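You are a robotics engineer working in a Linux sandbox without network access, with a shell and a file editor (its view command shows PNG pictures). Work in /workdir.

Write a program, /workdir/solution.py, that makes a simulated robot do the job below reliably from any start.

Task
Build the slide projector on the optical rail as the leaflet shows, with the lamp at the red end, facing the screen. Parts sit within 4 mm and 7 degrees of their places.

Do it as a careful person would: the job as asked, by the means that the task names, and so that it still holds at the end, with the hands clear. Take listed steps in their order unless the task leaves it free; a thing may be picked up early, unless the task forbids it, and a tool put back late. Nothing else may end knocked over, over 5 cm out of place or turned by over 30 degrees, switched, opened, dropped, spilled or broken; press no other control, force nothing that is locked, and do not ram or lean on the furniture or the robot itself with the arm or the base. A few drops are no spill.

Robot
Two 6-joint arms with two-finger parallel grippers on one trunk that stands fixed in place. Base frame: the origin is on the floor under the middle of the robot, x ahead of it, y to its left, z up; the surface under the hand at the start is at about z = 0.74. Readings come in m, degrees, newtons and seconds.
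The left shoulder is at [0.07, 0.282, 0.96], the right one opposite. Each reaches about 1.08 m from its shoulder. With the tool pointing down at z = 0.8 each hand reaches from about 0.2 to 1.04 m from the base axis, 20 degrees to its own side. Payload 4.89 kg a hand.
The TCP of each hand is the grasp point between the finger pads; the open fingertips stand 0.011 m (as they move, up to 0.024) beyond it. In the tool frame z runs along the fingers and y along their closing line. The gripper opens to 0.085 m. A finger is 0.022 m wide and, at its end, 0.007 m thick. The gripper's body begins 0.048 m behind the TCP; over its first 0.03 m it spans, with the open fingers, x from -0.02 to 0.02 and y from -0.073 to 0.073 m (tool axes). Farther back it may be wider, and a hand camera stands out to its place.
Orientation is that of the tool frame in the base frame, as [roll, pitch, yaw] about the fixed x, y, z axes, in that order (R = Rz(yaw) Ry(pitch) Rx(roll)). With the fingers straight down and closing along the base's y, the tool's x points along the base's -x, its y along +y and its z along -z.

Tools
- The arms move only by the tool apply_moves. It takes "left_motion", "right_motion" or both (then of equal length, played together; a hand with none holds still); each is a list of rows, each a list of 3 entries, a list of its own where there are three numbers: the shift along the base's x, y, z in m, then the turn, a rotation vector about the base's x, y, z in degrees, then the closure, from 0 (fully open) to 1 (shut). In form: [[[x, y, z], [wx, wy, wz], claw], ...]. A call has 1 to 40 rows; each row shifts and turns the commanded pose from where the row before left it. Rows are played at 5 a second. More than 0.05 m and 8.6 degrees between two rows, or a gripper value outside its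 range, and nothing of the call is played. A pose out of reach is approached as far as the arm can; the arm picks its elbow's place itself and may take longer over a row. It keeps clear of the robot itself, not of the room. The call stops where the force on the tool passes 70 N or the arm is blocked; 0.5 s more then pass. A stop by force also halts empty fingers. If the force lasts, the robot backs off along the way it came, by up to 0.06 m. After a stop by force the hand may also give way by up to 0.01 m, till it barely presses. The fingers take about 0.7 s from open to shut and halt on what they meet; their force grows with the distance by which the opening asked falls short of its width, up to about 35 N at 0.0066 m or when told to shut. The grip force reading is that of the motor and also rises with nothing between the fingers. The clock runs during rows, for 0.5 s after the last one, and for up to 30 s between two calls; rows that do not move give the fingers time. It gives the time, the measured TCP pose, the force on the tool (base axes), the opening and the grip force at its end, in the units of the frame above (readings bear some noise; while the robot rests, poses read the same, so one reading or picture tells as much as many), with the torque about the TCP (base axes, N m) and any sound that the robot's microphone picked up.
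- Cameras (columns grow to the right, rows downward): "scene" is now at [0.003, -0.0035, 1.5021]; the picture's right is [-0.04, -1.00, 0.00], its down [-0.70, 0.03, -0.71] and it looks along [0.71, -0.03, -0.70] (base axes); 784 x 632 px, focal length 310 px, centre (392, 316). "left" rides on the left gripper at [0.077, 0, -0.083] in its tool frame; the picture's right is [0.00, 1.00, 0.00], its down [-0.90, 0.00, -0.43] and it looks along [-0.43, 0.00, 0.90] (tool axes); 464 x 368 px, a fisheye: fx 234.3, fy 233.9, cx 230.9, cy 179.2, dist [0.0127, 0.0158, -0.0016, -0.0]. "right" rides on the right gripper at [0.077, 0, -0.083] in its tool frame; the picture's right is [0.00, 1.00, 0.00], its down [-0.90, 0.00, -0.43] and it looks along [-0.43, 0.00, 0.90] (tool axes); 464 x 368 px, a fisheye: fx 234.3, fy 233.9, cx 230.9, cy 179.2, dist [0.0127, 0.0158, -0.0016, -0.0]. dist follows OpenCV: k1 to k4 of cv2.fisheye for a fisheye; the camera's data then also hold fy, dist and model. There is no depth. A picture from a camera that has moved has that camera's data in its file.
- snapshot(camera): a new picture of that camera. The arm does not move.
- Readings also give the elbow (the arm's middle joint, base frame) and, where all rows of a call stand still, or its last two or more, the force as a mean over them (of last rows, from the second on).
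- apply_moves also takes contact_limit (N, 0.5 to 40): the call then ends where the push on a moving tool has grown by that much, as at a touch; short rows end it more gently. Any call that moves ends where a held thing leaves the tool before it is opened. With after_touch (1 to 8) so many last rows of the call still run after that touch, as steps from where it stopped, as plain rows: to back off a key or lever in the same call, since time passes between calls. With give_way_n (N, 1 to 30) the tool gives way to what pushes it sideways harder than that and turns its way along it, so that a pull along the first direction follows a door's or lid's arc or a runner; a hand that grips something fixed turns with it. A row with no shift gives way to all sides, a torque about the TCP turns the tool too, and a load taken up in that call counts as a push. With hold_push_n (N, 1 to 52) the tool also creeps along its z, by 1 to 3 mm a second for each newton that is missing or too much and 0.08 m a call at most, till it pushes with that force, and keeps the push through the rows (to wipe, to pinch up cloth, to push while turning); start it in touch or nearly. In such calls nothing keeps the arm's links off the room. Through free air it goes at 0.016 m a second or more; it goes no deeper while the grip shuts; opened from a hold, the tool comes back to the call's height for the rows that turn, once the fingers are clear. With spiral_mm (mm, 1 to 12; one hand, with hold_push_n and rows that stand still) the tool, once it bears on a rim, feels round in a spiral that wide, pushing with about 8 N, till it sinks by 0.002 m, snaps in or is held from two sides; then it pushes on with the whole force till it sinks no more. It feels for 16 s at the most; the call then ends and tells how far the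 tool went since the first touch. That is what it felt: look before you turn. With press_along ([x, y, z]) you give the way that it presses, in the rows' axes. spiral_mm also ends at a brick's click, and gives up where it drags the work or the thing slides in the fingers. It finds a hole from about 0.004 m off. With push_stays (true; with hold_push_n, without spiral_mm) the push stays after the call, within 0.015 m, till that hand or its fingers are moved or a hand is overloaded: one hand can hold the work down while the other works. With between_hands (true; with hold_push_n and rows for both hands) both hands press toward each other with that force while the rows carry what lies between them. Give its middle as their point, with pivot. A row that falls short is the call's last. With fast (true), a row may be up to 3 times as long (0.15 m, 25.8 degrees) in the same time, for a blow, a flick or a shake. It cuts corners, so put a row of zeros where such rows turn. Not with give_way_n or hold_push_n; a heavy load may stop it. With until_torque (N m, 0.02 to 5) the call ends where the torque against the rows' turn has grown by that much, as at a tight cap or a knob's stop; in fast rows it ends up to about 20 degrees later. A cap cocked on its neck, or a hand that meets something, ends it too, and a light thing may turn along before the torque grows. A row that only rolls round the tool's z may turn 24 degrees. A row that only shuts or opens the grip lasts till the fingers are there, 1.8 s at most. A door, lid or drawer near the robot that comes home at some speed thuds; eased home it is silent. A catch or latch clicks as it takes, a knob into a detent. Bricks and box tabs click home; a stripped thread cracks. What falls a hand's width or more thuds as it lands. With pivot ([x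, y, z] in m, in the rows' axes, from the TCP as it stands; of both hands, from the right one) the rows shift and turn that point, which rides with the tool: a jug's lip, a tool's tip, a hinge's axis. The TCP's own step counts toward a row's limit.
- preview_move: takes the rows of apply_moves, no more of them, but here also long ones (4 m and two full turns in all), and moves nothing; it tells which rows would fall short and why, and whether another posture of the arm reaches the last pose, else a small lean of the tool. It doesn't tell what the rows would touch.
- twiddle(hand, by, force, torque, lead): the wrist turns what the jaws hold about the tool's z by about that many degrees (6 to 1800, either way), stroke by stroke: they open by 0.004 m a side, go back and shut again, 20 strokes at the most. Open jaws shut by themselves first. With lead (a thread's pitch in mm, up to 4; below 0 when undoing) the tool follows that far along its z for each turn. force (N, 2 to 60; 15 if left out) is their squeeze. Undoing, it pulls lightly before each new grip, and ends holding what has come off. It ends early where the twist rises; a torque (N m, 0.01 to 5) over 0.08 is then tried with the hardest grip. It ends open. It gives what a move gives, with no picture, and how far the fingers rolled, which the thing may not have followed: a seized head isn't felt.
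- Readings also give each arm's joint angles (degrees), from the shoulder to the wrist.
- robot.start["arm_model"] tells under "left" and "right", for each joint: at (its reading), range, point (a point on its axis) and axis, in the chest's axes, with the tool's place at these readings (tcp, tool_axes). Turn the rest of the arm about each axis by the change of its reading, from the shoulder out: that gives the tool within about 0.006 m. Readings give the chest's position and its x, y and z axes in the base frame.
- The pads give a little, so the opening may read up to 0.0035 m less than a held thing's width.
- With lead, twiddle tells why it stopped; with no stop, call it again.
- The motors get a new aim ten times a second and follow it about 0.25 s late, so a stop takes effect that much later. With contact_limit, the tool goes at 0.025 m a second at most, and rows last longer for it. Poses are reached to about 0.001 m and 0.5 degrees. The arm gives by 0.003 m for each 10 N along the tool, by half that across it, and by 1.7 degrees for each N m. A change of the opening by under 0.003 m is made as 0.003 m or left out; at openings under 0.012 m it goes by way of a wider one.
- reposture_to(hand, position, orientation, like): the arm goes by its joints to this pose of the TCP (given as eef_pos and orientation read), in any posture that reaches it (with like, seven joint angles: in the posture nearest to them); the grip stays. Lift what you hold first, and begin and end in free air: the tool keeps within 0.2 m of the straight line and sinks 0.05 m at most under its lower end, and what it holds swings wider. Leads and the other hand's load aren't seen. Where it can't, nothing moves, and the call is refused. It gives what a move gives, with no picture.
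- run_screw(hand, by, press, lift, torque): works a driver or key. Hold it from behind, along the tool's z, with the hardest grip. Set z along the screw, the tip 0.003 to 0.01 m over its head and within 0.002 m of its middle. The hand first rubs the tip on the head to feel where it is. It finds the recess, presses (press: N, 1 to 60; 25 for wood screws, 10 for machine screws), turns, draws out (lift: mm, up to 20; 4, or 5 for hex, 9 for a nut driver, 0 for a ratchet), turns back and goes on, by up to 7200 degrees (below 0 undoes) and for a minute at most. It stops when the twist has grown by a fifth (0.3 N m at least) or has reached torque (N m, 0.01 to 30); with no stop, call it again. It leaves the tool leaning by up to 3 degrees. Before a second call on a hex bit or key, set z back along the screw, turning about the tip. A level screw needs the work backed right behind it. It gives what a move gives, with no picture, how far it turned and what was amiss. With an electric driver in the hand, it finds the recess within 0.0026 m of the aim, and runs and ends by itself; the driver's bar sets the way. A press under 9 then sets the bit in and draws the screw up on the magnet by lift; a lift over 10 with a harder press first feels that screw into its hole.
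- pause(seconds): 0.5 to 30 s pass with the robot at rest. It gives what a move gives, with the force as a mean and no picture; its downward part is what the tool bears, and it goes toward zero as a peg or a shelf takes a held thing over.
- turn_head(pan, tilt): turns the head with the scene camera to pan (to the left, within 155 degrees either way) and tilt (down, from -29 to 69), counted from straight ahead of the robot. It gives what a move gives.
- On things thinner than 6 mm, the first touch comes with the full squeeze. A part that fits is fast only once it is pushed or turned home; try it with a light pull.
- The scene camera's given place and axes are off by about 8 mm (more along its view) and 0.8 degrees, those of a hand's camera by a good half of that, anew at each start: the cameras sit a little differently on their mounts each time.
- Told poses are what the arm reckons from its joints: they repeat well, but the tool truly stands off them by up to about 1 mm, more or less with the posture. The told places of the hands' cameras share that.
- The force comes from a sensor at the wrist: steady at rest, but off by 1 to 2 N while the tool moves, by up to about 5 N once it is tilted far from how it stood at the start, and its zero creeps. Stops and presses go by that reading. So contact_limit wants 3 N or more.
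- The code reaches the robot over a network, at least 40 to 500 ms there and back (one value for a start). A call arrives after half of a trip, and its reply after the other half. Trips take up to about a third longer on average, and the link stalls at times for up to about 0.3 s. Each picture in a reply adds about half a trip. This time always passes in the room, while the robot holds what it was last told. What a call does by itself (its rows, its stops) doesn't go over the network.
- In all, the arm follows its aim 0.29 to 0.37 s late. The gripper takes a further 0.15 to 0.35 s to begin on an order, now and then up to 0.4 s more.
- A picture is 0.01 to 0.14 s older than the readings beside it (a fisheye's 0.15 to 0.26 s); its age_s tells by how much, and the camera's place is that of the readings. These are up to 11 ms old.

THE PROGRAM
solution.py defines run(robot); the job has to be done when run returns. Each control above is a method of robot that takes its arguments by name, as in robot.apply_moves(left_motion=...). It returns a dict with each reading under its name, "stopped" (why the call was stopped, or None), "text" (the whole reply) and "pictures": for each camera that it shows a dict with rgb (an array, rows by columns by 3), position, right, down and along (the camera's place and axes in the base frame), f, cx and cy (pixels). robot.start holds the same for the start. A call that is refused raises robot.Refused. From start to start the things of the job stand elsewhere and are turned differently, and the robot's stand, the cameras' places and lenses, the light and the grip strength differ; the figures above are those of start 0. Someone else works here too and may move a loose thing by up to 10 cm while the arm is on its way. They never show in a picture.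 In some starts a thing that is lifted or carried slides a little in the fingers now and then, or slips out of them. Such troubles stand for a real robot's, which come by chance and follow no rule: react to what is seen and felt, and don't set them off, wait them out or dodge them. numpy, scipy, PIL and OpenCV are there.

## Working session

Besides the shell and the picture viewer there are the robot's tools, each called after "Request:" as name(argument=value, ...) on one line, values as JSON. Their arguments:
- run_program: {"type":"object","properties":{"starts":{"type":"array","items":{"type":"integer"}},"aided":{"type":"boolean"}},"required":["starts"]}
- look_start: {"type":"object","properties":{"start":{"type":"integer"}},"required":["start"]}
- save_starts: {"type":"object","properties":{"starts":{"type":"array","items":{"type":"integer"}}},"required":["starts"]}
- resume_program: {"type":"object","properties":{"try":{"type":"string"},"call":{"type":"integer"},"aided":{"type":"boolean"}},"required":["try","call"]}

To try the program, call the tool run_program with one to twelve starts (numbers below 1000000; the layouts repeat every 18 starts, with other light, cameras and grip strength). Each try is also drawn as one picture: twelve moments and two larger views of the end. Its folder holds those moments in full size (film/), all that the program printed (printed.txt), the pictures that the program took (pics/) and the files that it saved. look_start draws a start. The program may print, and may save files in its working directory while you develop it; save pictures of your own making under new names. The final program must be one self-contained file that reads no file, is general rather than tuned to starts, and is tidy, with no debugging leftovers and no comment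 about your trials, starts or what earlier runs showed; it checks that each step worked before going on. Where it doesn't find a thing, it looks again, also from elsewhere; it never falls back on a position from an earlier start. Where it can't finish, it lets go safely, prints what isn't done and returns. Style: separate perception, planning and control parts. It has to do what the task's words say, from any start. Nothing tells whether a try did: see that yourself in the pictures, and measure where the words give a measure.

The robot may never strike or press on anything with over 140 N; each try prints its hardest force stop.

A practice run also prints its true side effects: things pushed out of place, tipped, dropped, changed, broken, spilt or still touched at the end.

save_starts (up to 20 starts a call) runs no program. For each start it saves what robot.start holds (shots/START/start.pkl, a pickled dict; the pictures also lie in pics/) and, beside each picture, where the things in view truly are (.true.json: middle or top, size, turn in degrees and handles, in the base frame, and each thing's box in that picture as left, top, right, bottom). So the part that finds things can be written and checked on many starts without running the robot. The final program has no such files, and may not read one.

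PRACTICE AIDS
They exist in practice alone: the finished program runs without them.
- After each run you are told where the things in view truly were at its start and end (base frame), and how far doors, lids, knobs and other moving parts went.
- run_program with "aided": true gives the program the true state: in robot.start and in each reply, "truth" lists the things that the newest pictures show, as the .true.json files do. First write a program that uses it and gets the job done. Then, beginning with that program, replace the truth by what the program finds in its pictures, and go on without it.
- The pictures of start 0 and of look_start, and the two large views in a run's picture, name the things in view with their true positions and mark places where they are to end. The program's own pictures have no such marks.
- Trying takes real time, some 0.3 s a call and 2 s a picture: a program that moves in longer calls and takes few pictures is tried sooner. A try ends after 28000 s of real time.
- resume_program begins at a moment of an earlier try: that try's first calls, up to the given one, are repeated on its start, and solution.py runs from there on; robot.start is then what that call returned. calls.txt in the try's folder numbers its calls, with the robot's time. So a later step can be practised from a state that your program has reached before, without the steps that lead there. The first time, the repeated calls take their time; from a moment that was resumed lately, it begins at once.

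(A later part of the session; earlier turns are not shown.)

```bash
cd /workdir && ls -la . src dev && wc -l src/*.py && cat src/00_head.py src/10_models.py
```

```text
.:
total 128
drwxr-xr-x  9 agent agent  4096 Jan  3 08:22 .
drwxr-xr-x 22 root  root   4096 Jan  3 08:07 ..
drwxr-xr-x  2 agent agent  4096 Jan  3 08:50 dev
drwxr-xr-x  2 agent agent  4096 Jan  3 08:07 pics
drwxr-xr-x 21 agent agent  4096 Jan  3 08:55 runs
drwxr-xr-x 60 agent agent  4096 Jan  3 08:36 shots
-rw-r--r--  1 agent agent 90766 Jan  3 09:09 solution.py
drwxr-xr-x  2 agent agent  4096 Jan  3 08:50 src
drwxr-xr-x  3 agent agent  4096 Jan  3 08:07 start0
drwxr-xr-x  2 agent agent  4096 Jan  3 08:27 v

dev:
total 72
drwxr-xr-x 2 agent agent 4096 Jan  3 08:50 .
drwxr-xr-x 9 agent agent 4096 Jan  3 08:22 ..
-rw-r--r-- 1 agent agent 2124 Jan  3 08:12 base.py
-rw-r--r-- 1 agent agent   82 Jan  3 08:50 build.sh
-rw-r--r-- 1 agent agent   93 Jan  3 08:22 cols.py
-rw-r--r-- 1 agent agent 3625 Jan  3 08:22 dims.py
-rw-r--r-- 1 agent agent 1441 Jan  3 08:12 e1.py
-rw-r--r-- 1 agent agent 2256 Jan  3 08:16 e2.py
-rw-r--r-- 1 agent agent  612 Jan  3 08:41 e3.py
-rw-r--r-- 1 agent agent 2572 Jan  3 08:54 hook.py
-rw-r--r-- 1 agent agent  686 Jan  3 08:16 kin0.py
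-rw-r--r-- 1 agent agent  815 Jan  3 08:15 mont.py
-rw-r--r-- 1 agent agent 1686 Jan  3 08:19 ortho.py
-rwxr-xr-x 1 agent agent  181 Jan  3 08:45 par.sh
-rw-r--r-- 1 agent agent 2873 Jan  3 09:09 plan_test.py
-rw-r--r-- 1 agent agent 1268 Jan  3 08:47 search_test.py
-rw-r--r-- 1 agent agent 4620 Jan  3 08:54 util.py

src:
total 112
drwxr-xr-x 2 agent agent  4096 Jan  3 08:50 .
drwxr-xr-x 9 agent agent  4096 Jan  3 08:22 ..
-rw-r--r-- 1 agent agent  8362 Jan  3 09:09 00_head.py
-rw-r--r-- 1 agent agent 13708 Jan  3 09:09 10_models.py
-rw-r--r-- 1 agent agent 12918 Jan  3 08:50 20_vision.py
-rw-r--r-- 1 agent agent  7985 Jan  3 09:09 25_search.py
-rw-r--r-- 1 agent agent 21984 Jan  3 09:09 30_planning.py
-rw-r--r-- 1 agent agent  6234 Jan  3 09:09 40_control.py
-rw-r--r-- 1 agent agent 17003 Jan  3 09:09 50_job.py
  197 src/00_head.py
  276 src/10_models.py
  248 src/20_vision.py
  150 src/25_search.py
  419 src/30_planning.py
  132 src/40_control.py
  351 src/50_job.py
 1773 total
"""Build the slide projector on the optical rail.

Models       box models of the kit and the hands, and the kinematics of the arms
Perception   finds things by colour and outline, and fits their models to the edges in pictures
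Planning     chooses grips, hand-overs, viewpoints and free paths
Control      plays paths, grips and pushes, with the force stops of the robot
Job          the steps of the leaflet, each checked before the next

Poses are 4 x 4 matrices; lengths are in metres unless a table says millimetres.
"""
import itertools
from collections import Counter
from contextlib import suppress
from dataclasses import dataclass, replace
from functools import cached_property, lru_cache

import cv2
import numpy as np
from scipy.ndimage import uniform_filter
from scipy.sparse.csgraph import dijkstra
from scipy.spatial.transform import Rotation

# ======================================================================================
# Geometry
# ======================================================================================

MM = 0.001
DEG = np.pi / 180
X, Y, Z = np.eye(3)


def turn(axis, degrees):
    """Rotation matrix, or a stack of them for an array of angles."""
    return Rotation.from_rotvec(np.multiply.outer(degrees, axis), degrees=True).as_matrix()


def pose(position=(0, 0, 0), axes=np.eye(3)):
    """Pose, or a stack of poses, from positions and rotation matrices."""
    position = np.asarray(position, float)
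    result = np.zeros(np.broadcast_shapes(position.shape[:-1], axes.shape[:-2]) + (4, 4))
    result[..., :3, :3] = axes
    result[..., :3, 3] = position
    result[..., 3, 3] = 1
    return result


def inverse(frame):
    return np.linalg.inv(frame)


def carry(frame, points):
    """Points (n, 3) of a frame, or of each of a stack of frames, in the parent frame."""
    return points @ np.swapaxes(frame[..., :3, :3], -1, -2) + frame[..., None, :3, 3]


def small_move(step):
    """Pose from a shift and a rotation vector."""
    return pose(step[:3], Rotation.from_rotvec(step[3:]).as_matrix())


def difference(a, b):
    """Shift and rotation vector from pose a to pose b, in a's axes."""
    between = inverse(a) @ b
    return np.r_[between[:3, 3], Rotation.from_matrix(between[:3, :3]).as_rotvec()]


def apart(a, b):
    """Distance and angle (degrees) between two poses."""
    step = difference(a, b)
    return np.linalg.norm(step[:3]), np.linalg.norm(step[3:]) / DEG


def unit(vectors):
    return vectors / np.maximum(np.linalg.norm(vectors, axis=-1, keepdims=True), 1e-12)


def ramp(values, zero, one):
    return np.clip((values - zero) / (one - zero), 0, 1)


def lattice(*ticks):
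    """All combinations of the ticks, one in each row."""
    return np.stack(np.meshgrid(*ticks, indexing="ij"), -1).reshape(-1, len(ticks))


class Solids:
    """Oriented boxes, each with a colour."""

    def __init__(self, frames, halves, colours):
        self.frames, self.halves, self.colours = frames, halves, np.asarray(colours)

    def __add__(self, other):
        return Solids(np.concatenate([self.frames, other.frames]),
                      np.concatenate([self.halves, other.halves]),
                      np.concatenate([self.colours, other.colours]))

    def __getitem__(self, chosen):
        return Solids(self.frames[chosen], self.halves[chosen], self.colours[chosen])

    @staticmethod
    def from_table(rows):
        """Rows of x0, x1, y0, y1, z0, z1 (millimetres) and a colour."""
        ends = np.array([row[:6] for row in rows], float).reshape(-1, 3, 2) * MM
        halves = np.abs(ends[..., 1] - ends[..., 0]) / 2
        return Solids(pose(ends.mean(2)), halves, [row[6] for row in rows])

    @staticmethod
    def beam(start, end, across, half_width, half_depth, overhang):
        """A part of the robot between two points."""
        along = unit(end - start)
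        side = unit(np.cross(along, across))
        frame = pose((start + end) / 2, np.column_stack([np.cross(side, along), side, along]))
        half = [half_width, half_depth, np.linalg.norm(end - start) / 2 + overhang]
        return Solids(frame[None], np.array([half]), ["hand"])

    def at(self, frame):
        return Solids(frame @ self.frames, self.halves, self.colours)

    def local(self, points, shift=True):
        """Points (n, 3) in the axes of each box: (3, boxes, n)."""
        axes = self.frames[:, :3, :3].transpose(2, 0, 1)
        result = (axes.reshape(-1, 3) @ points.T).reshape(3, len(self.halves), len(points))
        return result - (axes * self.frames[:, :3, 3]).sum(2)[..., None] if shift else result

    def distances(self, points):
        """Signed distance of each box from each point: (boxes, n)."""
        over = np.abs(self.local(points)) - self.halves.T[..., None]
        return np.sqrt((np.maximum(over, 0) ** 2).sum(0)) + np.minimum(over.max(0), 0)

    def clearance(self, points, enough=0.03):
        """Distance of each point (..., 3) from the nearest box, counted up to enough."""
        flat = points.reshape(-1, 3)
        result = np.full(len(flat), enough, float)
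        spans = np.einsum("bij,bj->bi", np.abs(self.frames[:, :3, :3]), self.halves) + enough
        low, high = self.frames[:, :3, 3] - spans, self.frames[:, :3, 3] + spans
        x, y, z = columns = np.ascontiguousarray(flat.T)
        within = (low < columns.max(1, initial=-np.inf)) & (high > columns.min(1, initial=np.inf))
        for box in np.flatnonzero(within.all(1)):
            (x0, y0, z0), (x1, y1, z1) = low[box], high[box]
            near = np.flatnonzero((z < z1) & (z > z0) & (x > x0) & (x < x1) & (y > y0) & (y < y1))
            if len(near):
                result[near] = np.minimum(result[near], self[box:box + 1].distances(flat[near])[0])
        return result.reshape(points.shape[:-1])

    def cast(self, origin, rays):
        """Range and colour of the first box that each unit ray meets."""
        towards = self.frames[:, :3, 3] - origin
        passing = (towards ** 2).sum(1) - (towards @ rays.T).max(1, initial=0) ** 2
        boxes = self[passing < (self.halves ** 2).sum(1)]
        if not len(boxes.halves) or not len(rays):
            return np.full(len(rays), np.inf), np.full(len(rays), "")
        slowness = 1 / (boxes.local(rays, shift=False) + 1e-12)
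        middle = -boxes.local(origin[None]) * slowness
        span = boxes.halves.T[..., None] * np.abs(slowness)
        enter, leave = (middle - span).max(0), (middle + span).min(0)
        enter[(enter > leave) | (enter < 0)] = np.inf
        ranges = enter.min(0)
        return ranges, np.where(np.isfinite(ranges), boxes.colours[enter.argmin(0)], "")

    def wire(self, spacing):
        """Points along the edges of the boxes."""
        clouds = [np.zeros((0, 3))]
        for frame, half in zip(self.frames, self.halves):
            ticks = [np.linspace(-1, 1, 1 + int(np.ceil(2 * h / spacing))) for h in half]
            grid = lattice(*ticks)
            clouds.append(carry(frame, grid[(np.abs(grid) == 1).sum(1) >= 2] * half))
        return np.concatenate(clouds)


class Body:
    """Boxes and points on their edges: what a test for collisions needs."""

    def __init__(self, solids, points=None):
        if points is None:
            points = solids.wire(12 * MM)
            points = points[solids.clearance(points) > -0.5 * MM]
        self.solids, self.points = solids, points

    def __add__(self, other):
        return Body(self.solids + other.solids, np.concatenate([self.points, other.points]))

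    def at(self, frame):
        return Body(self.solids.at(frame), carry(frame, self.points))

    def gaps(self, frames, other, enough=0.03):
        """Distance from the other body with this one at each of a stack of frames."""
        result = other.solids.clearance(carry(frames, self.points[::11]), MM).min(1)
        unsure = result > -MM
        if unsure.any():
            cloud = carry(frames[unsure], self.points)
            low, high = cloud[:, ::5].min((0, 1)) - 0.04, cloud[:, ::5].max((0, 1)) + 0.04
            near = other.points[((other.points > low) & (other.points < high)).all(1)]
            theirs = carry(inverse(frames[unsure]), near)
            result[unsure] = np.hstack([other.solids.clearance(cloud, enough),
                                        self.solids.clearance(theirs, enough)]).min(1)
        return result


# ======================================================================================
# Models
# ======================================================================================

TABLE_Z = 0.74
TRAY_Z = TABLE_Z + 5 * MM
HANDS = ("left", "right")
OTHER = {"left": "right", "right": "left"}
SIDE = {"left": 1, "right": -1}
FULL_OPENING = 0.085
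HALF_TURN = pose(axes=turn(Z, 180))
FINGERS_DOWN = turn(Y, 180)
CAMERA_ON_TOOL = pose((0.077, 0, -0.083), turn(Y, -25.5) @ turn(Z, 90))


class Shape(Body):
    """A part as boxes. Its origin is at its foot, x is the way of the light and z is up.

    The first box has the colour by which the part is searched. spots lists where it may be pinched,
    as a closing axis and a point across it (millimetres); stand is what holds it upright on its tray.
    """

    def __init__(self, rows, spots=(), stand=None, two_faced=True, rounding=None, lean=0):
        super().__init__(Solids.from_table(rows))
        self.spots, self.stand = spots, stand
        self.facings = [np.eye(4), HALF_TURN] if two_faced else [np.eye(4)]
        self.upright = pose(Z * (TRAY_Z if stand else TABLE_Z), turn(Y, lean))
        self.low, self.high = self.points.min(0), self.points.max(0)
        self.middle = (self.low + self.high) / 2
        self.mass_centre = np.average(self.solids.frames[:, :3, 3], 0, self.solids.halves.prod(1))
        self.edges = self.sample_edges(rounding or {})

    def sample_edges(self, rounding):
        """Points along all edges, with their two face normals, radius and colour."""
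        samples = []
        for frame, half, colour in zip(self.solids.frames, self.solids.halves, self.solids.colours):
            radius = rounding.get(colour, 0) * MM
            for along, first, second in itertools.product(range(3), (-1, 1), (-1, 1)):
                tangent, a, b = np.roll(np.eye(3), -along, 0) * [[1], [first], [second]]
                span = half[along] - radius - 0.8 * MM
                count = np.clip(round(2 * span / (2.5 * MM)), 1, 32)
                for offset in ((np.arange(count) + 0.5) / count * 2 - 1) * span:
                    point = frame[:3, 3] + (a + b) * (half - radius) + tangent * offset
                    samples.append((point, a, b, radius, colour))
        return [np.array(column) for column in zip(*samples)]


def slot_frame(x, colour):
    return [(x - 6, x + 6, 19, 30, 56, 96, colour), (x - 6, x + 6, -30, -19, 56, 96, colour),
            (x - 6, x + 6, -30, 30, 50, 56, colour)]


def spots(axis, xs, ys, zs):
    return [(axis, point) for point in itertools.product(xs, ys, zs)]


SOCKETS = (-125, -35, 45, 135)
POST = (-5, 5, -5, 5, 0, 50, "steel")
POST_SPOTS = spots(0, [0], [0], [12, 28]) + spots(1, [0], [0], [12, 28])
POST_STAND = Shape([(-17, 17, -17, 17, 0, 22, "wood")])
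MOUNT_STAND = Shape([(-10, 10, -34, 34, 0, 18, "wood")])
LEAFLET = Shape([(0, 3, -210, 210, 0, 300, "paper")], lean=30)
RAIL = Shape([(x - 11.4, x + 11.4, -11.4, 11.4, 24, 52, "black") for x in SOCKETS]
             + [(-160, -150, -35, 35, 24, 30, "red"), (-160, 160, -35, 35, 0, 24, "rail")], two_faced=False)
LAMP = Shape([(-24, 16, -23, 23, 50, 102, "red"), POST] + slot_frame(22, "black"),
             spots(1, [-14, -8, -2], [0], [64, 76, 88]) + spots(0, [0], [-8, 0, 8], [76, 88]) + POST_SPOTS,
             POST_STAND, two_faced=False, rounding={"red": 4})
HOLDER = Shape(slot_frame(0, "blue") + [POST],
               spots(1, [0], [0], [62, 74, 86]) + spots(0, [0], [-24.5, 24.5], [62, 84]) + POST_SPOTS, POST_STAND)
SCREEN = Shape([(-2, 2, -40, 40, 54, 124, "white"), (-6, 6, -12, 12, 50, 58, "black"), POST],
               spots(0, [0], [-28, 0, 28], [70, 90, 112]) + spots(1, [0], [0], [68, 95, 112]) + POST_SPOTS,
               POST_STAND)
MOUNT_SPOTS = (spots(0, [0], [-15, 0, 15], [10, 31, 52]) + spots(1, [0], [0], [10, 31, 46, 54])
               + spots(2, [0], [-12, 0, 12], [0]))
FILTER, SLIDE, LENS = (Shape([(-2, 2, -25, 25, 0, 62, colour)], MOUNT_SPOTS, MOUNT_STAND)
                       for colour in ("green", "yellow", "black"))


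@dataclass(frozen=True)
class Step:
    """A step of the leaflet: the part goes down into a socket or slot of its base (millimetres)."""
    part: str
    shape: Shape
    base: str
    seat: tuple
    depth: float


STEPS = (Step("lamp", LAMP, "rail", (SOCKETS[0], 0, 24), 28),
         Step("first holder", HOLDER, "rail", (SOCKETS[1], 0, 24), 28),
         Step("second holder", HOLDER, "rail", (SOCKETS[2], 0, 24), 28),
         Step("screen", SCREEN, "rail", (SOCKETS[3], 0, 24), 28),
         Step("colour filter", FILTER, "lamp", (22, 0, 56), 40),
         Step("arrow slide", SLIDE, "first holder", (0, 0, 56), 40),
         Step("lens", LENS, "second holder", (0, 0, 56), 40))


@dataclass(eq=False)
class Thing:
    """A part in the room. While a hand holds it, its pose is in that hand's tool frame."""
    name: str
    shape: Shape
    pose: np.ndarray = None
    hand: str = None
    width: float = 0.0      # between the fingers that hold it


def tip_reach(opening):
    """How far the fingertips stand beyond the TCP: they swing on links."""
    return np.sqrt(0.05715 ** 2 - (opening / 2 - 0.0049) ** 2) - 0.0325


def hand_solids(opening):
    """The hand in its tool frame. The last four boxes are the fingertips."""
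    y, tip = opening / 2 / MM, tip_reach(opening) / MM
    palm = Solids.from_table([(-20, 20, -40, 40, -100, -48, "hand"), (-35, 35, -35, 35, -200, -98, "hand"),
                              (-54, -30, -18, 18, -120, -82, "hand"), (37, 70, -16, 16, -126, -104, "hand"),
                              (64, 99, -17, 17, -118, -84, "hand")])
    links = Solids.from_table([(-14, 14, y + 1, y + 20, tip - 52, tip - 37.5, "hand")])
    knuckle = (0, 44 + 22 * np.sqrt(0.1 + y / 47), -66 - 0.5 * y)
    for start, end, width in (((0, 12.7, -76.6), (0, y + 7.8, tip - 44.6), 39),
                              (knuckle, (0, y + 25, tip - 51), 27), (knuckle, (0, 31, -83), 20)):
        links += Solids.beam(np.array(start) * MM, np.array(end) * MM, X, width / 2 * MM, 6.5 * MM, 6 * MM)
    tips = Solids.from_table([(-11, 11, y, y + 7.5, tip - 37.5, tip, "hand"),
                              (-5, 5, y + 7.5, y + 12, tip - 37.5, tip - 6, "hand")])
    return palm + links + links.at(HALF_TURN) + tips + tips.at(HALF_TURN)


@lru_cache(maxsize=None)
def hand_body(opening_mm):
    """The hand with room to spare round all but its fingertips."""
    solids = hand_solids(opening_mm * MM)
    solids.halves[:5] += 6 * MM
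    solids.halves[5:-4] += 2 * MM
    return Body(solids)


class Arm:
    """Closed-form kinematics of an arm, elbow up. The right arm is solved as a mirrored left one."""
    RADIUS = 0.06

    def __init__(self, hand, start):
        model = start["arm_model"][hand]
        self.mirror = np.diag([1, SIDE[hand], 1, 1])
        points = np.array([*model["point"], model["tcp"]])[[0, 1, 3, 4, 5, 6, 7]]
        links, sideways = np.diff(points, axis=0), np.array(model["axis"][1])
        self.base = (points[0] + start["chest position"]) @ self.mirror[:3, :3]
        self.offset = abs((points[4] - points[0]) @ sideways)
        self.upper, self.fore = np.linalg.norm(np.cross(links[1:3], sideways), axis=1)
        self.wrist, self.tool = np.abs(np.array(model["axis"][5:]) @ (points[6] - points[4]))

    def solve(self, tools):
        """Joint angles (..., 6; degrees) for tool poses. Out of reach, the elbow's angle is negative."""
        tools = self.mirror @ tools @ self.mirror
        x, z = tools[..., :3, 0], tools[..., :3, 2]
        centre = tools[..., :3, 3] - self.tool * z - self.base
        away = np.maximum(np.hypot(centre[..., 0], centre[..., 1]), self.offset)
        heading = np.arctan2(centre[..., 1], centre[..., 0]) + np.arcsin(self.offset / away)
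        ahead, side = self.plane(heading)
        link = unit(np.cross(z, side))
        dip = np.arctan2(-link[..., 2], (link * ahead).sum(-1))
        out, up = (centre * ahead).sum(-1) - self.wrist * np.cos(dip), centre[..., 2] + self.wrist * np.sin(dip)
        cosine = (out ** 2 + up ** 2 - self.upper ** 2 - self.fore ** 2) / (2 * self.upper * self.fore)
        elbow = np.arccos(np.clip(cosine, -1, 1)) - np.maximum(cosine - 1, 0)
        shoulder = np.arctan2(out, up) - np.arctan2(np.sin(elbow), self.upper / self.fore + np.cos(elbow))
        swing = np.arccos(np.clip(-(z * side).sum(-1), -1, 1))
        roll = np.arctan2((x * np.cross(z, link)).sum(-1), -(x * link).sum(-1))
        return np.stack([-heading, shoulder, elbow, shoulder + elbow - dip, swing, roll], -1) / DEG

    def forward(self, joints):
        """Tool poses, and the corners (..., 7, 3) of the arm from the shoulder to the flange."""
        pan, shoulder, elbow, pitch, swing, roll = np.moveaxis(joints * DEG, -1, 0)[..., None]
        ahead, side = self.plane(-pan[..., 0])
        dip = shoulder + elbow - pitch
        link = np.cos(dip) * ahead - np.sin(dip) * Z
        z = np.sin(swing) * np.cross(side, link) - np.cos(swing) * side
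        x = np.sin(roll) * np.cross(z, link) - np.cos(roll) * link
        corners = self.base + np.cumsum(np.stack([
            -self.offset * side, self.upper * (np.sin(shoulder) * ahead + np.cos(shoulder) * Z), self.offset * side,
            self.fore * (np.sin(shoulder + elbow) * ahead + np.cos(shoulder + elbow) * Z), -self.offset * side,
            self.wrist * link, 0.04 * z, (self.tool - 0.04) * z], -2), -2)
        tools = pose(corners[..., -1, :], np.stack([x, np.cross(z, x), z], -1))
        return self.mirror @ tools @ self.mirror, corners[..., :-1, :] @ self.mirror[:3, :3]

    @staticmethod
    def plane(heading):
        cos, sin = np.cos(heading)[..., None], np.sin(heading)[..., None]
        return cos * X + sin * Y, cos * Y - sin * X

    @staticmethod
    def strain(joints):
        """How near the posture is to a joint's end or a singularity: 0 at ease, 1.4 at the limit."""
        pan, _, elbow, pitch, swing, roll = np.moveaxis(joints, -1, 0)
        return np.max([0 * pan, (abs(pan) - 45) / 25, (45 - elbow) / 27, (elbow - 125) / 20,
                       (abs(pitch - 137) - 65) / 25, (abs(swing - 90) - 40) / 25, (abs(roll) - 151) / 16], 0)

    def spine(self, joints):
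        """Points (..., n, 3) along the middle of the links; the last twelve are in the wrist."""
        corners = self.forward(joints)[1]
        return np.concatenate([np.linspace(corners[..., k, :], corners[..., k + 1, :], count, axis=-2)
                               for k, count in enumerate((8, 4, 10, 5, 4, 3))], -2)

    def solids(self, tool):
        corners = self.forward(self.solve(tool))[1]
        beams = [Solids.beam(a, b, np.array([0.3, 0.5, 0.8]), 0.05, 0.05, 0.06)
                 for a, b in zip(corners, corners[1:])]
        return sum(beams[1:], beams[0])


class World:
    """All that is known: the things, what stands round them, and the state of the hands."""

    def __init__(self, start):
        self.arms = {hand: Arm(hand, start) for hand in HANDS}
        shapes = {"leaflet": LEAFLET, "rail": RAIL, **{step.part: step.shape for step in STEPS}}
        self.things = {name: Thing(name, shape) for name, shape in shapes.items()}
        self.fixtures, self.done = [], set()
        self.bench = None
        self.tools, self.openings = {}, {}
        self.note(start)

    def note(self, reply):
        for hand in HANDS:
            axes = Rotation.from_euler("xyz", reply[f"{hand}_orientation"], degrees=True).as_matrix()
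            self.tools[hand] = pose(reply[f"{hand}_eef_pos"], axes)
            self.openings[hand] = reply[f"{hand}_opening"]

    def robot_solids(self):
        left, right = (hand_solids(self.openings[hand]).at(self.tools[hand]) + self.arms[hand].solids(self.tools[hand])
                       for hand in HANDS)
        return left + right

    def known(self):
        return [thing for thing in (*self.things.values(), *self.fixtures) if thing.pose is not None]

    def resting(self):
        return [thing for thing in self.known() if not thing.hand]

    def kit(self):
        """The rail and the parts, as far as they rest at a known place."""
        return [thing for thing in self.resting() if thing.shape is RAIL or thing.shape.stand]

    def held(self, hand):
        return [thing for thing in self.things.values() if thing.hand == hand]

    def pose_of(self, thing):
        return self.tools[thing.hand] @ thing.pose if thing.hand else thing.pose

    def middle_of(self, thing):
        return carry(self.pose_of(thing), thing.shape.middle[None])[0]

    def seat_of(self, step):
        return self.things[step.base].pose @ pose(np.array(step.seat) * MM)

    def misfit(self, step):
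        """Distance and angle by which the part is off its seat."""
        thing, centre = self.things[step.part], pose(step.shape.middle)
        if thing.pose is None or self.things[step.base].pose is None:
            return np.inf, np.inf
        return min((apart(self.seat_of(step) @ facing @ centre, self.pose_of(thing) @ centre)
                    for facing in step.shape.facings), key=lambda off: off[1])

    def judge(self, step):
        """Note whether the part, as last measured, sits in its seat."""
        distance, angle = self.misfit(step)
        self.done.discard(step)
        if not self.things[step.part].hand and distance < 3.2 * MM and angle < 6:
            self.done.add(step)
        return step in self.done

    def mark_bench(self):
        """Note the corners of the area over which the kit is laid out."""
        places = np.array([self.middle_of(t) for t in self.known() if t.shape is not LEAFLET and not t.hand])
        self.bench = places.min(0), places.max(0)
```

```bash
cd /workdir && cat src/20_vision.py src/25_search.py
```

```text
# ======================================================================================
# Perception
# ======================================================================================


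def likeness(rgb, colour):
    """How well pixels (..., 3; the table's grey at 0.5) pass for a colour of the kit, 0 to 1."""
    r, g, b = np.moveaxis(rgb, -1, 0) + 0.03
    if colour == "red":
        return ramp(g / r, 0.62, 0.5) * ramp((g - b) / r, 0.2, 0.13)
    if colour == "blue":
        return ramp(r / b, 0.78, 0.62) * ramp(g / b, 0.92, 0.8)
    if colour == "green":
        return ramp(np.maximum(r, b) / g, 0.92, 0.8)
    if colour == "yellow":
        return ramp((g - b) / r, 0.33, 0.43) * ramp(g / r, 1.05, 0.95)
    if colour == "black":
        top = np.maximum(r, b)
        return ramp(top, 0.52, 0.38) * ramp(abs(r - b), 0.2, 0.13) * ramp(top / g, 0.75, 0.88)
    if colour == "steel":
        return ramp(g, 0.25, 0.4) * ramp(b / r, 0.5, 0.65) * ramp(r / b, 0.7, 0.85)
    return ramp(g, 0.25, 0.4) * ramp(b / r, 0.66, 0.8) * ramp(r / b, 0.7, 0.85)


class Camera:
    """What is learnt about a hand's camera: how it sits on its mount and how it shows the table's grey."""

    def __init__(self):
        self.mount, self.grey = np.eye(4), np.full(3, 0.47)


class View:
    """A picture from a hand's fisheye camera, with the state of the robot at that moment."""

    def __init__(self, camera, picture, world):
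        self.camera, self.tools, self.robot_solids = camera, dict(world.tools), world.robot_solids()
        axes = np.column_stack([picture["right"], picture["down"], picture["along"]])
        self.told = pose(picture["position"], Rotation.from_matrix(axes).as_matrix())
        self.wobble = np.eye(4)
        self.focal = np.array([picture["f"], picture["fy"]])
        self.centre = np.array([picture["cx"], picture["cy"]])
        self.distortion = [*picture["dist"][::-1], 1]
        self.rgb, self.maps = picture["rgb"].astype(np.float32) / 255, {}
        self.balance()

    def balance(self):
        """Scale the colours so that the table, the bluest large surface on the bench, is mid-grey."""
        pixels = self.project(lattice(np.arange(0.68, 1.05, 0.01), np.arange(-0.45, 0.5, 0.01), [TABLE_Z])[None])
        samples = self.read(pixels)[self.read(pixels, self.clear) > 0.99] + 1e-3
        if len(samples) > 800:
            blueness = samples[:, 2] / samples[:, 0]
            self.camera.grey = np.median(samples[abs(blueness / np.percentile(blueness, 80) - 1) < 0.08], 0)
        self.rgb *= 0.5 / self.camera.grey

    @property
    def pose(self):
        return self.told @ self.camera.mount @ self.wobble

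    @property
    def eye(self):
        return self.pose[:3, 3]

    def frame_of(self, thing):
        """The frame in which the thing's pose is given."""
        return self.tools[thing.hand] if thing.hand else np.eye(4)

    def pose_of(self, thing):
        return self.frame_of(thing) @ thing.pose

    def bent(self, angles):
        return angles * np.polyval(self.distortion, angles ** 2)

    def project(self, points):
        """Pixels of points (..., 3) of the base frame."""
        x, y, z = np.tensordot(self.pose[:3, :3], points - self.eye, (0, -1))
        radius = np.sqrt(x * x + y * y) + 1e-12
        scale = self.bent(np.arctan2(radius, z)) / radius
        return np.stack([x * scale, y * scale], -1) * self.focal + self.centre

    def shows(self, pixels, border=5):
        inside = ((pixels > border) & (pixels < np.array(self.rgb.shape[1::-1]) - border)).all(-1)
        return inside & (np.linalg.norm(pixels - self.centre, axis=-1) < 1.08 * self.focal[0] - border)

    @cached_property
    def clear(self):
        """1 where the picture shows the room, 0 where it shows the robot or nothing."""
        height, width = self.rgb.shape[:2]
        pixels = lattice(np.arange(1.5, height, 4), np.arange(1.5, width, 4))[:, ::-1]
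        spread, table = (pixels - self.centre) / self.focal, np.linspace(0, 1.5, 30)
        angles = np.interp(np.linalg.norm(spread, axis=1, keepdims=True), self.bent(table), table)
        rays = np.hstack([unit(spread) * np.sin(angles), np.cos(angles)]) @ self.pose[:3, :3].T
        free = np.isinf(self.robot_solids.cast(self.eye, rays)[0]) & self.shows(pixels)
        return cv2.resize(free.reshape(height // 4, -1).astype(np.float32), (width, height))

    def read(self, pixels, image=None):
        """Interpolated values at pixels (rows, columns, 2)."""
        image = self.rgb if image is None else image
        pieces = np.array_split(pixels.astype(np.float32), 1 + len(pixels) // 30000)
        return np.concatenate([cv2.remap(image, piece, None, cv2.INTER_LINEAR) for piece in pieces])

    def votes(self, points, colour):
        """For points (rows, columns, 3): how much they are seen in this colour, and seen at all."""
        if colour not in self.maps:
            alike = likeness(self.rgb, colour)
            if colour in ("white", "paper", "rail"):
                alike *= ramp(self.rgb[..., 1], 0.52, 0.62)
            self.maps[colour] = cv2.GaussianBlur(np.dstack([alike * self.clear, self.clear]), None, 1.2)
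        return self.read(self.project(points), self.maps[colour])


@dataclass
class Outline:
    """Samples of a thing's visible outline in one view."""
    points: np.ndarray      # in the base frame
    outward: np.ndarray     # across the edge and the line of sight
    pixels: np.ndarray
    normals: np.ndarray     # outward, in the picture
    gain: np.ndarray        # pixels along the normal for each metre outward
    colours: np.ndarray
    radii: np.ndarray

    def __getitem__(self, chosen):
        return Outline(*(column[chosen] for column in vars(self).values()))


def outline_of(shape, frame, view, scene):
    """The edges where the shape stands out against something of another colour."""
    points, first, second, radius, colours = shape.edges
    eye = view.eye
    sight = points - carry(inverse(frame), eye[None])
    on_rim = ((sight * first).sum(1) * (sight * second).sum(1) < 0) & (colours != "rail")
    first, second = first[on_rim], second[on_rim]
    tangent = np.cross(first, second)
    outward = unit(np.cross(tangent, sight[on_rim]))
    outward *= np.sign((outward * (first + second)).sum(1))[:, None]
    points = carry(frame, points[on_rim] + outward * radius[on_rim, None])
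    outward, tangent = outward @ frame[:3, :3].T, tangent @ frame[:3, :3].T

    pixels, ahead, beside = view.project(np.stack([points, points + tangent * 1e-4, points + outward * 1e-4]))
    normals = unit(ahead - pixels)[:, ::-1] * [1, -1]
    gain = ((beside - pixels) * normals).sum(1) / 1e-4
    outline = Outline(points, outward, pixels, normals * np.sign(gain)[:, None], np.abs(gain),
                      colours[on_rim], radius[on_rim])[view.shows(pixels)]

    ranges = np.linalg.norm(outline.points - eye, axis=1)
    pixel = outline.outward / outline.gain[:, None]
    probes = outline.points + np.multiply.outer([-2.0, 0.2, 1.5, 3.5], pixel)
    probes[1:] += outline.outward * outline.radii[:, None] * 0.42
    met_at, met = (a.reshape(4, -1) for a in scene.cast(eye, unit(probes - eye).reshape(-1, 3)))
    unhidden = (met[0] == outline.colours) & (met_at[1] > ranges - 2 * MM)
    behind = np.where(met[2:] == "hand", "black", met[2:])
    stands_out = (behind != outline.colours).all(0) & (met_at[3] > ranges - 15 * MM)
    return outline[unhidden & stands_out]


def find_edges(view, outline, reach):
    """Offset (pixels, outward) and clarity (0 to 1) of the best edge across each outline sample."""
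    steps = np.arange(-reach - 2.5, reach + 2.6, 0.5)
    across = outline.pixels[:, None] + outline.normals[:, None] * steps[:, None]
    along = (outline.normals[:, ::-1] * [1, -1])[:, None]
    profile = sum(view.read(across + side * along) for side in (-1, 0, 1)) / 3
    slope, light_slope = (np.linalg.norm(p[:, 6:-2] + p[:, 5:-3] - p[:, 3:-5] - p[:, 2:-6], axis=2)
                          for p in (profile, profile ** 2))
    alike = np.zeros(profile.shape[:2])
    for colour in set(outline.colours):
        alike[outline.colours == colour] = likeness(profile[outline.colours == colour], colour)
    inner, outer = alike[:, 1:-9], alike[:, 9:-1]
    plain = np.isin(outline.colours, ("white", "steel"))[:, None]
    fitting = (0.05 + inner) * (1 - outer * np.where(plain, 0.3, 0.8))
    before, here, after = light_slope[:, :-2], light_slope[:, 1:-1], light_slope[:, 2:]
    offsets = steps[5:-5]
    merit = (here >= before) * (here > after) * np.minimum(slope, 0.25 + 0.1 * slope)[:, 1:-1] * fitting
    rows, best = np.arange(len(merit)), (merit * np.exp(-0.7 * (offsets / reach) ** 2)).argmax(1)
    before, here, after = before[rows, best], here[rows, best], after[rows, best]
    nudge = np.clip((after - before) / (4 * here - 2 * before - 2 * after + 1e-9), -0.5, 0.5)
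    return offsets[best] + 0.5 * nudge, ramp(merit[rows, best], 0.02, 0.1)


def by_motion(outline, frame):
    """Pixels that each outline sample moves outward with a small move of the frame."""
    lever = np.cross(outline.points - frame[:3, 3], outline.outward)
    return np.hstack([outline.outward @ frame[:3, :3], lever @ frame[:3, :3]]) * outline.gain[:, None]


def trust(shift, degrees, axes=np.eye(3)):
    """Information matrix of a pose known to within these spreads along and about the axes."""
    result = np.zeros((6, 6))
    result[:3, :3] = axes * np.broadcast_to(shift, 3) ** -2.0 @ axes.T
    result[3:, 3:] = axes * (np.broadcast_to(degrees, 3) * DEG) ** -2.0 @ axes.T
    return result


def fit(trusts, views, others=(), first_reach=8, calibrate=False):
    """Adjust the poses of things till their outlines lie on the edges in the views.

    trusts maps each thing to the information in its present pose. Each view may be a little off
    its told pose; with calibrate the cameras' mounts are adjusted too. Other things only hide.
    Returns for each thing and view the number of outline samples expected and found.
    """
    things = list(trusts)
    cameras = list(dict.fromkeys(view.camera for view in views)) if calibrate else []
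    priors = [(thing.pose, trusts[thing]) for thing in things]
    priors += [(np.eye(4), trust(0.5 * MM, 0.08)) for _ in views]
    priors += [(np.eye(4), trust((4 * MM, 4 * MM, 7 * MM), 0.4)) for _ in cameras]
    for reach in np.geomspace(first_reach, 1.6, 7).round():
        now = [t.pose for t in things] + [v.wobble for v in views] + [c.mount for c in cameras]
        normal, pull = np.zeros((len(now), 6, len(now), 6)), np.zeros((len(now), 6))
        for k, ((mean, information), current) in enumerate(zip(priors, now)):
            normal[k, :, k], pull[k] = information, information @ difference(current, mean)
        rows, offsets, weights = [np.zeros((0, len(now), 6))], [[]], [[]]
        support = {thing: np.zeros((len(views), 2)) for thing in things}
        for v, view in enumerate(views):
            scene = sum((t.shape.solids.at(view.pose_of(t)) for t in {*things, *others}), view.robot_solids)
            for k, thing in enumerate(things):
                outline = outline_of(thing.shape, view.pose_of(thing), view, scene)
                if not len(outline.gain):
                    continue
                offset, clarity = find_edges(view, outline, reach)
                block = np.zeros((len(offset), len(now), 6))
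                block[:, k] = by_motion(outline, view.pose_of(thing))
                block[:, len(things) + v] = -by_motion(outline, view.pose)
                if calibrate:
                    block[:, len(things) + len(views) + cameras.index(view.camera)] = block[:, len(things) + v]
                rows.append(block)
                offsets.append(offset)
                weights.append(clarity * np.where(outline.colours == "steel", 0.4, 1))
                support[thing][v] = len(offset), ((clarity > 0.3) & (np.abs(offset) < 1.2)).sum()
        steps = solve_robustly(np.concatenate(rows).reshape(-1, pull.size), np.concatenate(offsets),
                               np.concatenate(weights), normal.reshape(pull.size, -1), pull.ravel(), reach / 3)
        moved = iter(current @ small_move(step) for current, step in zip(now, steps.reshape(-1, 6)))
        for thing in things:
            thing.pose = next(moved)
        for view in views:
            view.wobble = next(moved)
        for camera in cameras:
            camera.mount = next(moved)
    return support


def solve_robustly(rows, offsets, weights, normal, pull, scale):
    """Least squares with a prior, in which offsets far beyond the scale count little."""
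    steps = np.zeros(len(pull))
    for widening in (3, 2, 1.3, 1):
        damped = weights / (1 + ((offsets - rows @ steps) / (scale * widening)) ** 2) ** 2
        steps = np.linalg.solve(normal + rows.T * damped @ rows, pull + rows.T @ (damped * offsets))
    return steps



@lru_cache(maxsize=None)
def pattern_of(shape):
    """For each plain colour of the shape: points within its boxes, and as many just outside their edges."""
    chance, pattern = np.random.default_rng(0), {}
    for colour in dict.fromkeys(shape.solids.colours):
        if colour != "steel":
            boxes = shape.solids[shape.solids.colours == colour]
            chosen = chance.choice(len(boxes.halves), 48, p=boxes.halves.prod(1) / boxes.halves.prod(1).sum())
            within = boxes.frames[chosen, :3, 3] + boxes.halves[chosen] * chance.uniform(-0.9, 0.9, (48, 3))
            reach = max(8 * MM, boxes.halves.max() / 8)
            around = chance.choice(boxes.wire(3 * MM), 600) + unit(chance.normal(size=(600, 3))) * reach
            pattern[colour] = within, around[boxes.clearance(around) > 0.7 * reach][:48]
    return pattern


def colour_share(views, colour, points_in):
    """The share of the views in which points show the colour; points_in gives them for a view."""
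    votes = sum(view.votes(points_in(view), colour) for view in views)
    return votes[..., 0] / (votes[..., 1] + 0.7)


def colour_match(thing, poses, views):
    """How well the thing's colours fill its shape and end there, at each of a stack of poses."""
    matches = []
    for colour, (within, around) in pattern_of(thing.shape).items():
        points = np.vstack([within, around])
        shares = colour_share(views, colour, lambda view: carry(view.frame_of(thing) @ poses, points))
        matches.append(shares[:, :len(within)].mean(1) - shares[:, len(within):].mean(1))
    return np.mean(matches, 0)


def distinct(shape, poses, count, least=10 * MM):
    """The first poses that differ clearly from one another."""
    corners, chosen = lattice(*zip(shape.low, shape.high)), []
    while len(poses) and len(chosen) < count:
        chosen.append(poses[0])
        for facing in shape.facings:
            moved = carry(poses, corners) - carry(chosen[-1] @ facing, corners)
            poses = poses[np.linalg.norm(moved, axis=2).mean(1) > least]
    return np.array(chosen)


def climb(shape, seeds, merit, freedom):
    """Improve the best seeds by ever smaller random moves along the free axes; the best come first."""
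    chance = np.random.default_rng(0)
    poses = distinct(shape, seeds[np.argsort(-merit(seeds))], 20, 18 * MM)
    stride = np.repeat([(shape.high - shape.low).max() / 14, 15 * DEG], 3) * freedom
    for scale in np.geomspace(1, 0.07, 10):
        steps = chance.normal(size=(24, 6)) * stride * scale
        steps[0] = 0
        pivots = pose(carry(poses, shape.mass_centre[None]))
        trials = pivots @ np.array([small_move(step) for step in steps]) @ inverse(pivots) @ poses[:, None]
        poses = trials[range(len(poses)), merit(trials.reshape(-1, 4, 4)).reshape(len(poses), -1).argmax(1)]
    return poses[np.argsort(-merit(poses))]


def guesses_on_table(thing, views, others, upright):
    """Likely poses of the thing anywhere on the table, by its colours."""
    shape, chance = thing.shape, np.random.default_rng(len(views))
    colour, (within, _) = next(iter(pattern_of(shape).items()))
    taken = sum((t.shape.solids.at(t.pose) for t in others if not (upright and t.name == "stand")),
                Solids.from_table([(0, 2000, -2000, 2000, 0, TABLE_Z / MM - 4, "")]))
    ticks = (np.arange(low, high, 8 * MM) for low, high in ((0.55, 1.3), (-0.68, 0.68), (TABLE_Z, TABLE_Z + 0.14)))
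    cells = np.stack(np.meshgrid(*ticks, indexing="ij"), -1) + 3 * MM
    shares = colour_share(views, colour, lambda view: cells.reshape(len(cells), -1, 3)).reshape(cells.shape[:3])
    odds = (np.maximum(shares - uniform_filter(shares, 9), 0) * shares) ** 3 * (taken.clearance(cells) > 6 * MM)
    anchors = chance.choice(cells.reshape(-1, 3), 3000, p=(odds.ravel() + 1e-12) / (odds.ravel() + 1e-12).sum())
    if upright:
        axes = turn(Z, chance.uniform(0, 360, 3000)) @ shape.upright[:3, :3]
    else:
        axes = Rotation.random(3000, chance).as_matrix()
    seeds = pose(anchors, axes) @ pose(-chance.choice(within, 3000))
    if upright:
        seeds[:, 2, 3] = shape.upright[2, 3]

    def merit(poses):
        sunk = -np.minimum(taken.clearance(carry(poses, shape.points[::3]), MM), 0)
        return colour_match(thing, poses, views) - 5 * sunk.max(1)

    poses = climb(shape, seeds, merit, [1, 1, 0, 0, 0, 1] if upright else 1)
    if upright:
        return distinct(shape, poses, 6)
    centre = pose(within.mean(0))
    tumbled = poses[:2, None] @ centre @ pose(axes=Rotation.create_group("O").as_matrix()) @ inverse(centre)
    return np.concatenate([distinct(shape, poses, 5, 25 * MM),
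                           distinct(shape, climb(shape, tumbled.reshape(-1, 4, 4), merit, 1), 5)])


def guesses_in_hand(thing, views):
    """Likely poses of a held thing that may have slid or swivelled between the pads."""
    x, z, swivel = lattice(*[np.linspace(-1, 1, 9)] * 3).T
    seeds = pose(np.outer(x, X) * 0.024 + np.outer(z, Z) * 0.024, turn(Y, swivel * 48)) @ thing.pose
    poses = climb(thing.shape, seeds, lambda trials: colour_match(thing, trials, views), [1, 0, 1, 0, 1, 0])
    return distinct(thing.shape, poses, 5, 4 * MM)


def levelled(thing):
    """The upright pose nearest to the thing's present one."""
    yaw = np.arctan2(-thing.pose[0, 1], thing.pose[1, 1]) / DEG
    middle = carry(thing.pose, thing.shape.middle[None])[0]
    level = pose(axes=turn(Z, yaw)) @ thing.shape.upright
    return pose((middle - carry(level, thing.shape.middle[None])[0]) * [1, 1, 0]) @ level


def stands_of(things):
    """The stands of those things that are upright at the height of their tray."""
    return [Thing("stand", t.shape.stand, t.pose) for t in things
            if t.shape.stand and not t.hand and t.pose[2, 2] > 0.98 and abs(t.pose[2, 3] - TRAY_Z) < 6 * MM]


def share_found(support):
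    expected, found = support.sum(0)
    return found / (expected + 10)


def best_fit(thing, guesses, information, views, others):
    """Fit the thing from each guess and leave it at the best. Returns the share of its outline found."""
    results, reach = [], 24 if thing.shape is LEAFLET else 8
    for thing.pose in guesses:
        support = fit({thing: information}, views, [*others, *stands_of([thing])], reach)[thing]
        if any(t is not thing and t.shape is thing.shape and apart(t.pose, thing.pose)[0] < 0.02 for t in others):
            support[:, 1] = 0
        results.append((support.sum(0) @ [-0.55, 1], share_found(support), thing.pose))
    _, share, thing.pose = max(results, key=lambda result: result[0])
    return share


def right_way_up(card, views):
    """The pose of a mount with its plain end, and not the end with the window, as the top."""
    patch = lattice([0], (-1.5, 1.5), (-2, 0, 2)) * MM
    probes = np.array([(0, 0, 48), (0, 0, 14), (0, 17, 48), (0, -17, 48), (0, 19, 14), (0, -19, 14)]) * MM
    plainer_top = 0
    for view in views:
        facing = unit(view.eye - card.pose[:3, 3]) @ card.pose[:3, 0]
        pixels = view.project(carry(card.pose @ pose(probes + X * 2 * MM * np.sign(facing)), patch))
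        if view.read(pixels, view.clear).min() > 0.99:
            top, bottom, *margins = view.read(pixels).mean(1)
            above, below = np.linalg.norm([top, bottom] - np.reshape(margins, (2, 2, 3)).mean(1), axis=1)
            plainer_top += (below - above) * facing ** 2 / np.sum((view.eye - card.pose[:3, 3]) ** 2)
    return card.pose if plainer_top >= 0 else card.pose @ pose(Z * card.shape.high[2], turn(X, 180))


def misplaced(things, views, others):
    """Those of the things of which much should be in the views, but little is."""
    stand_ins = [replace(thing) for thing in things]
    support = fit(dict.fromkeys(stand_ins, trust(MM, 1)), views, [t for t in others if t not in things], 3)
    return [thing for thing, stand_in in zip(things, stand_ins)
            if support[stand_in][:, 0].sum() > 50 and share_found(support[stand_in]) < 0.45]
```

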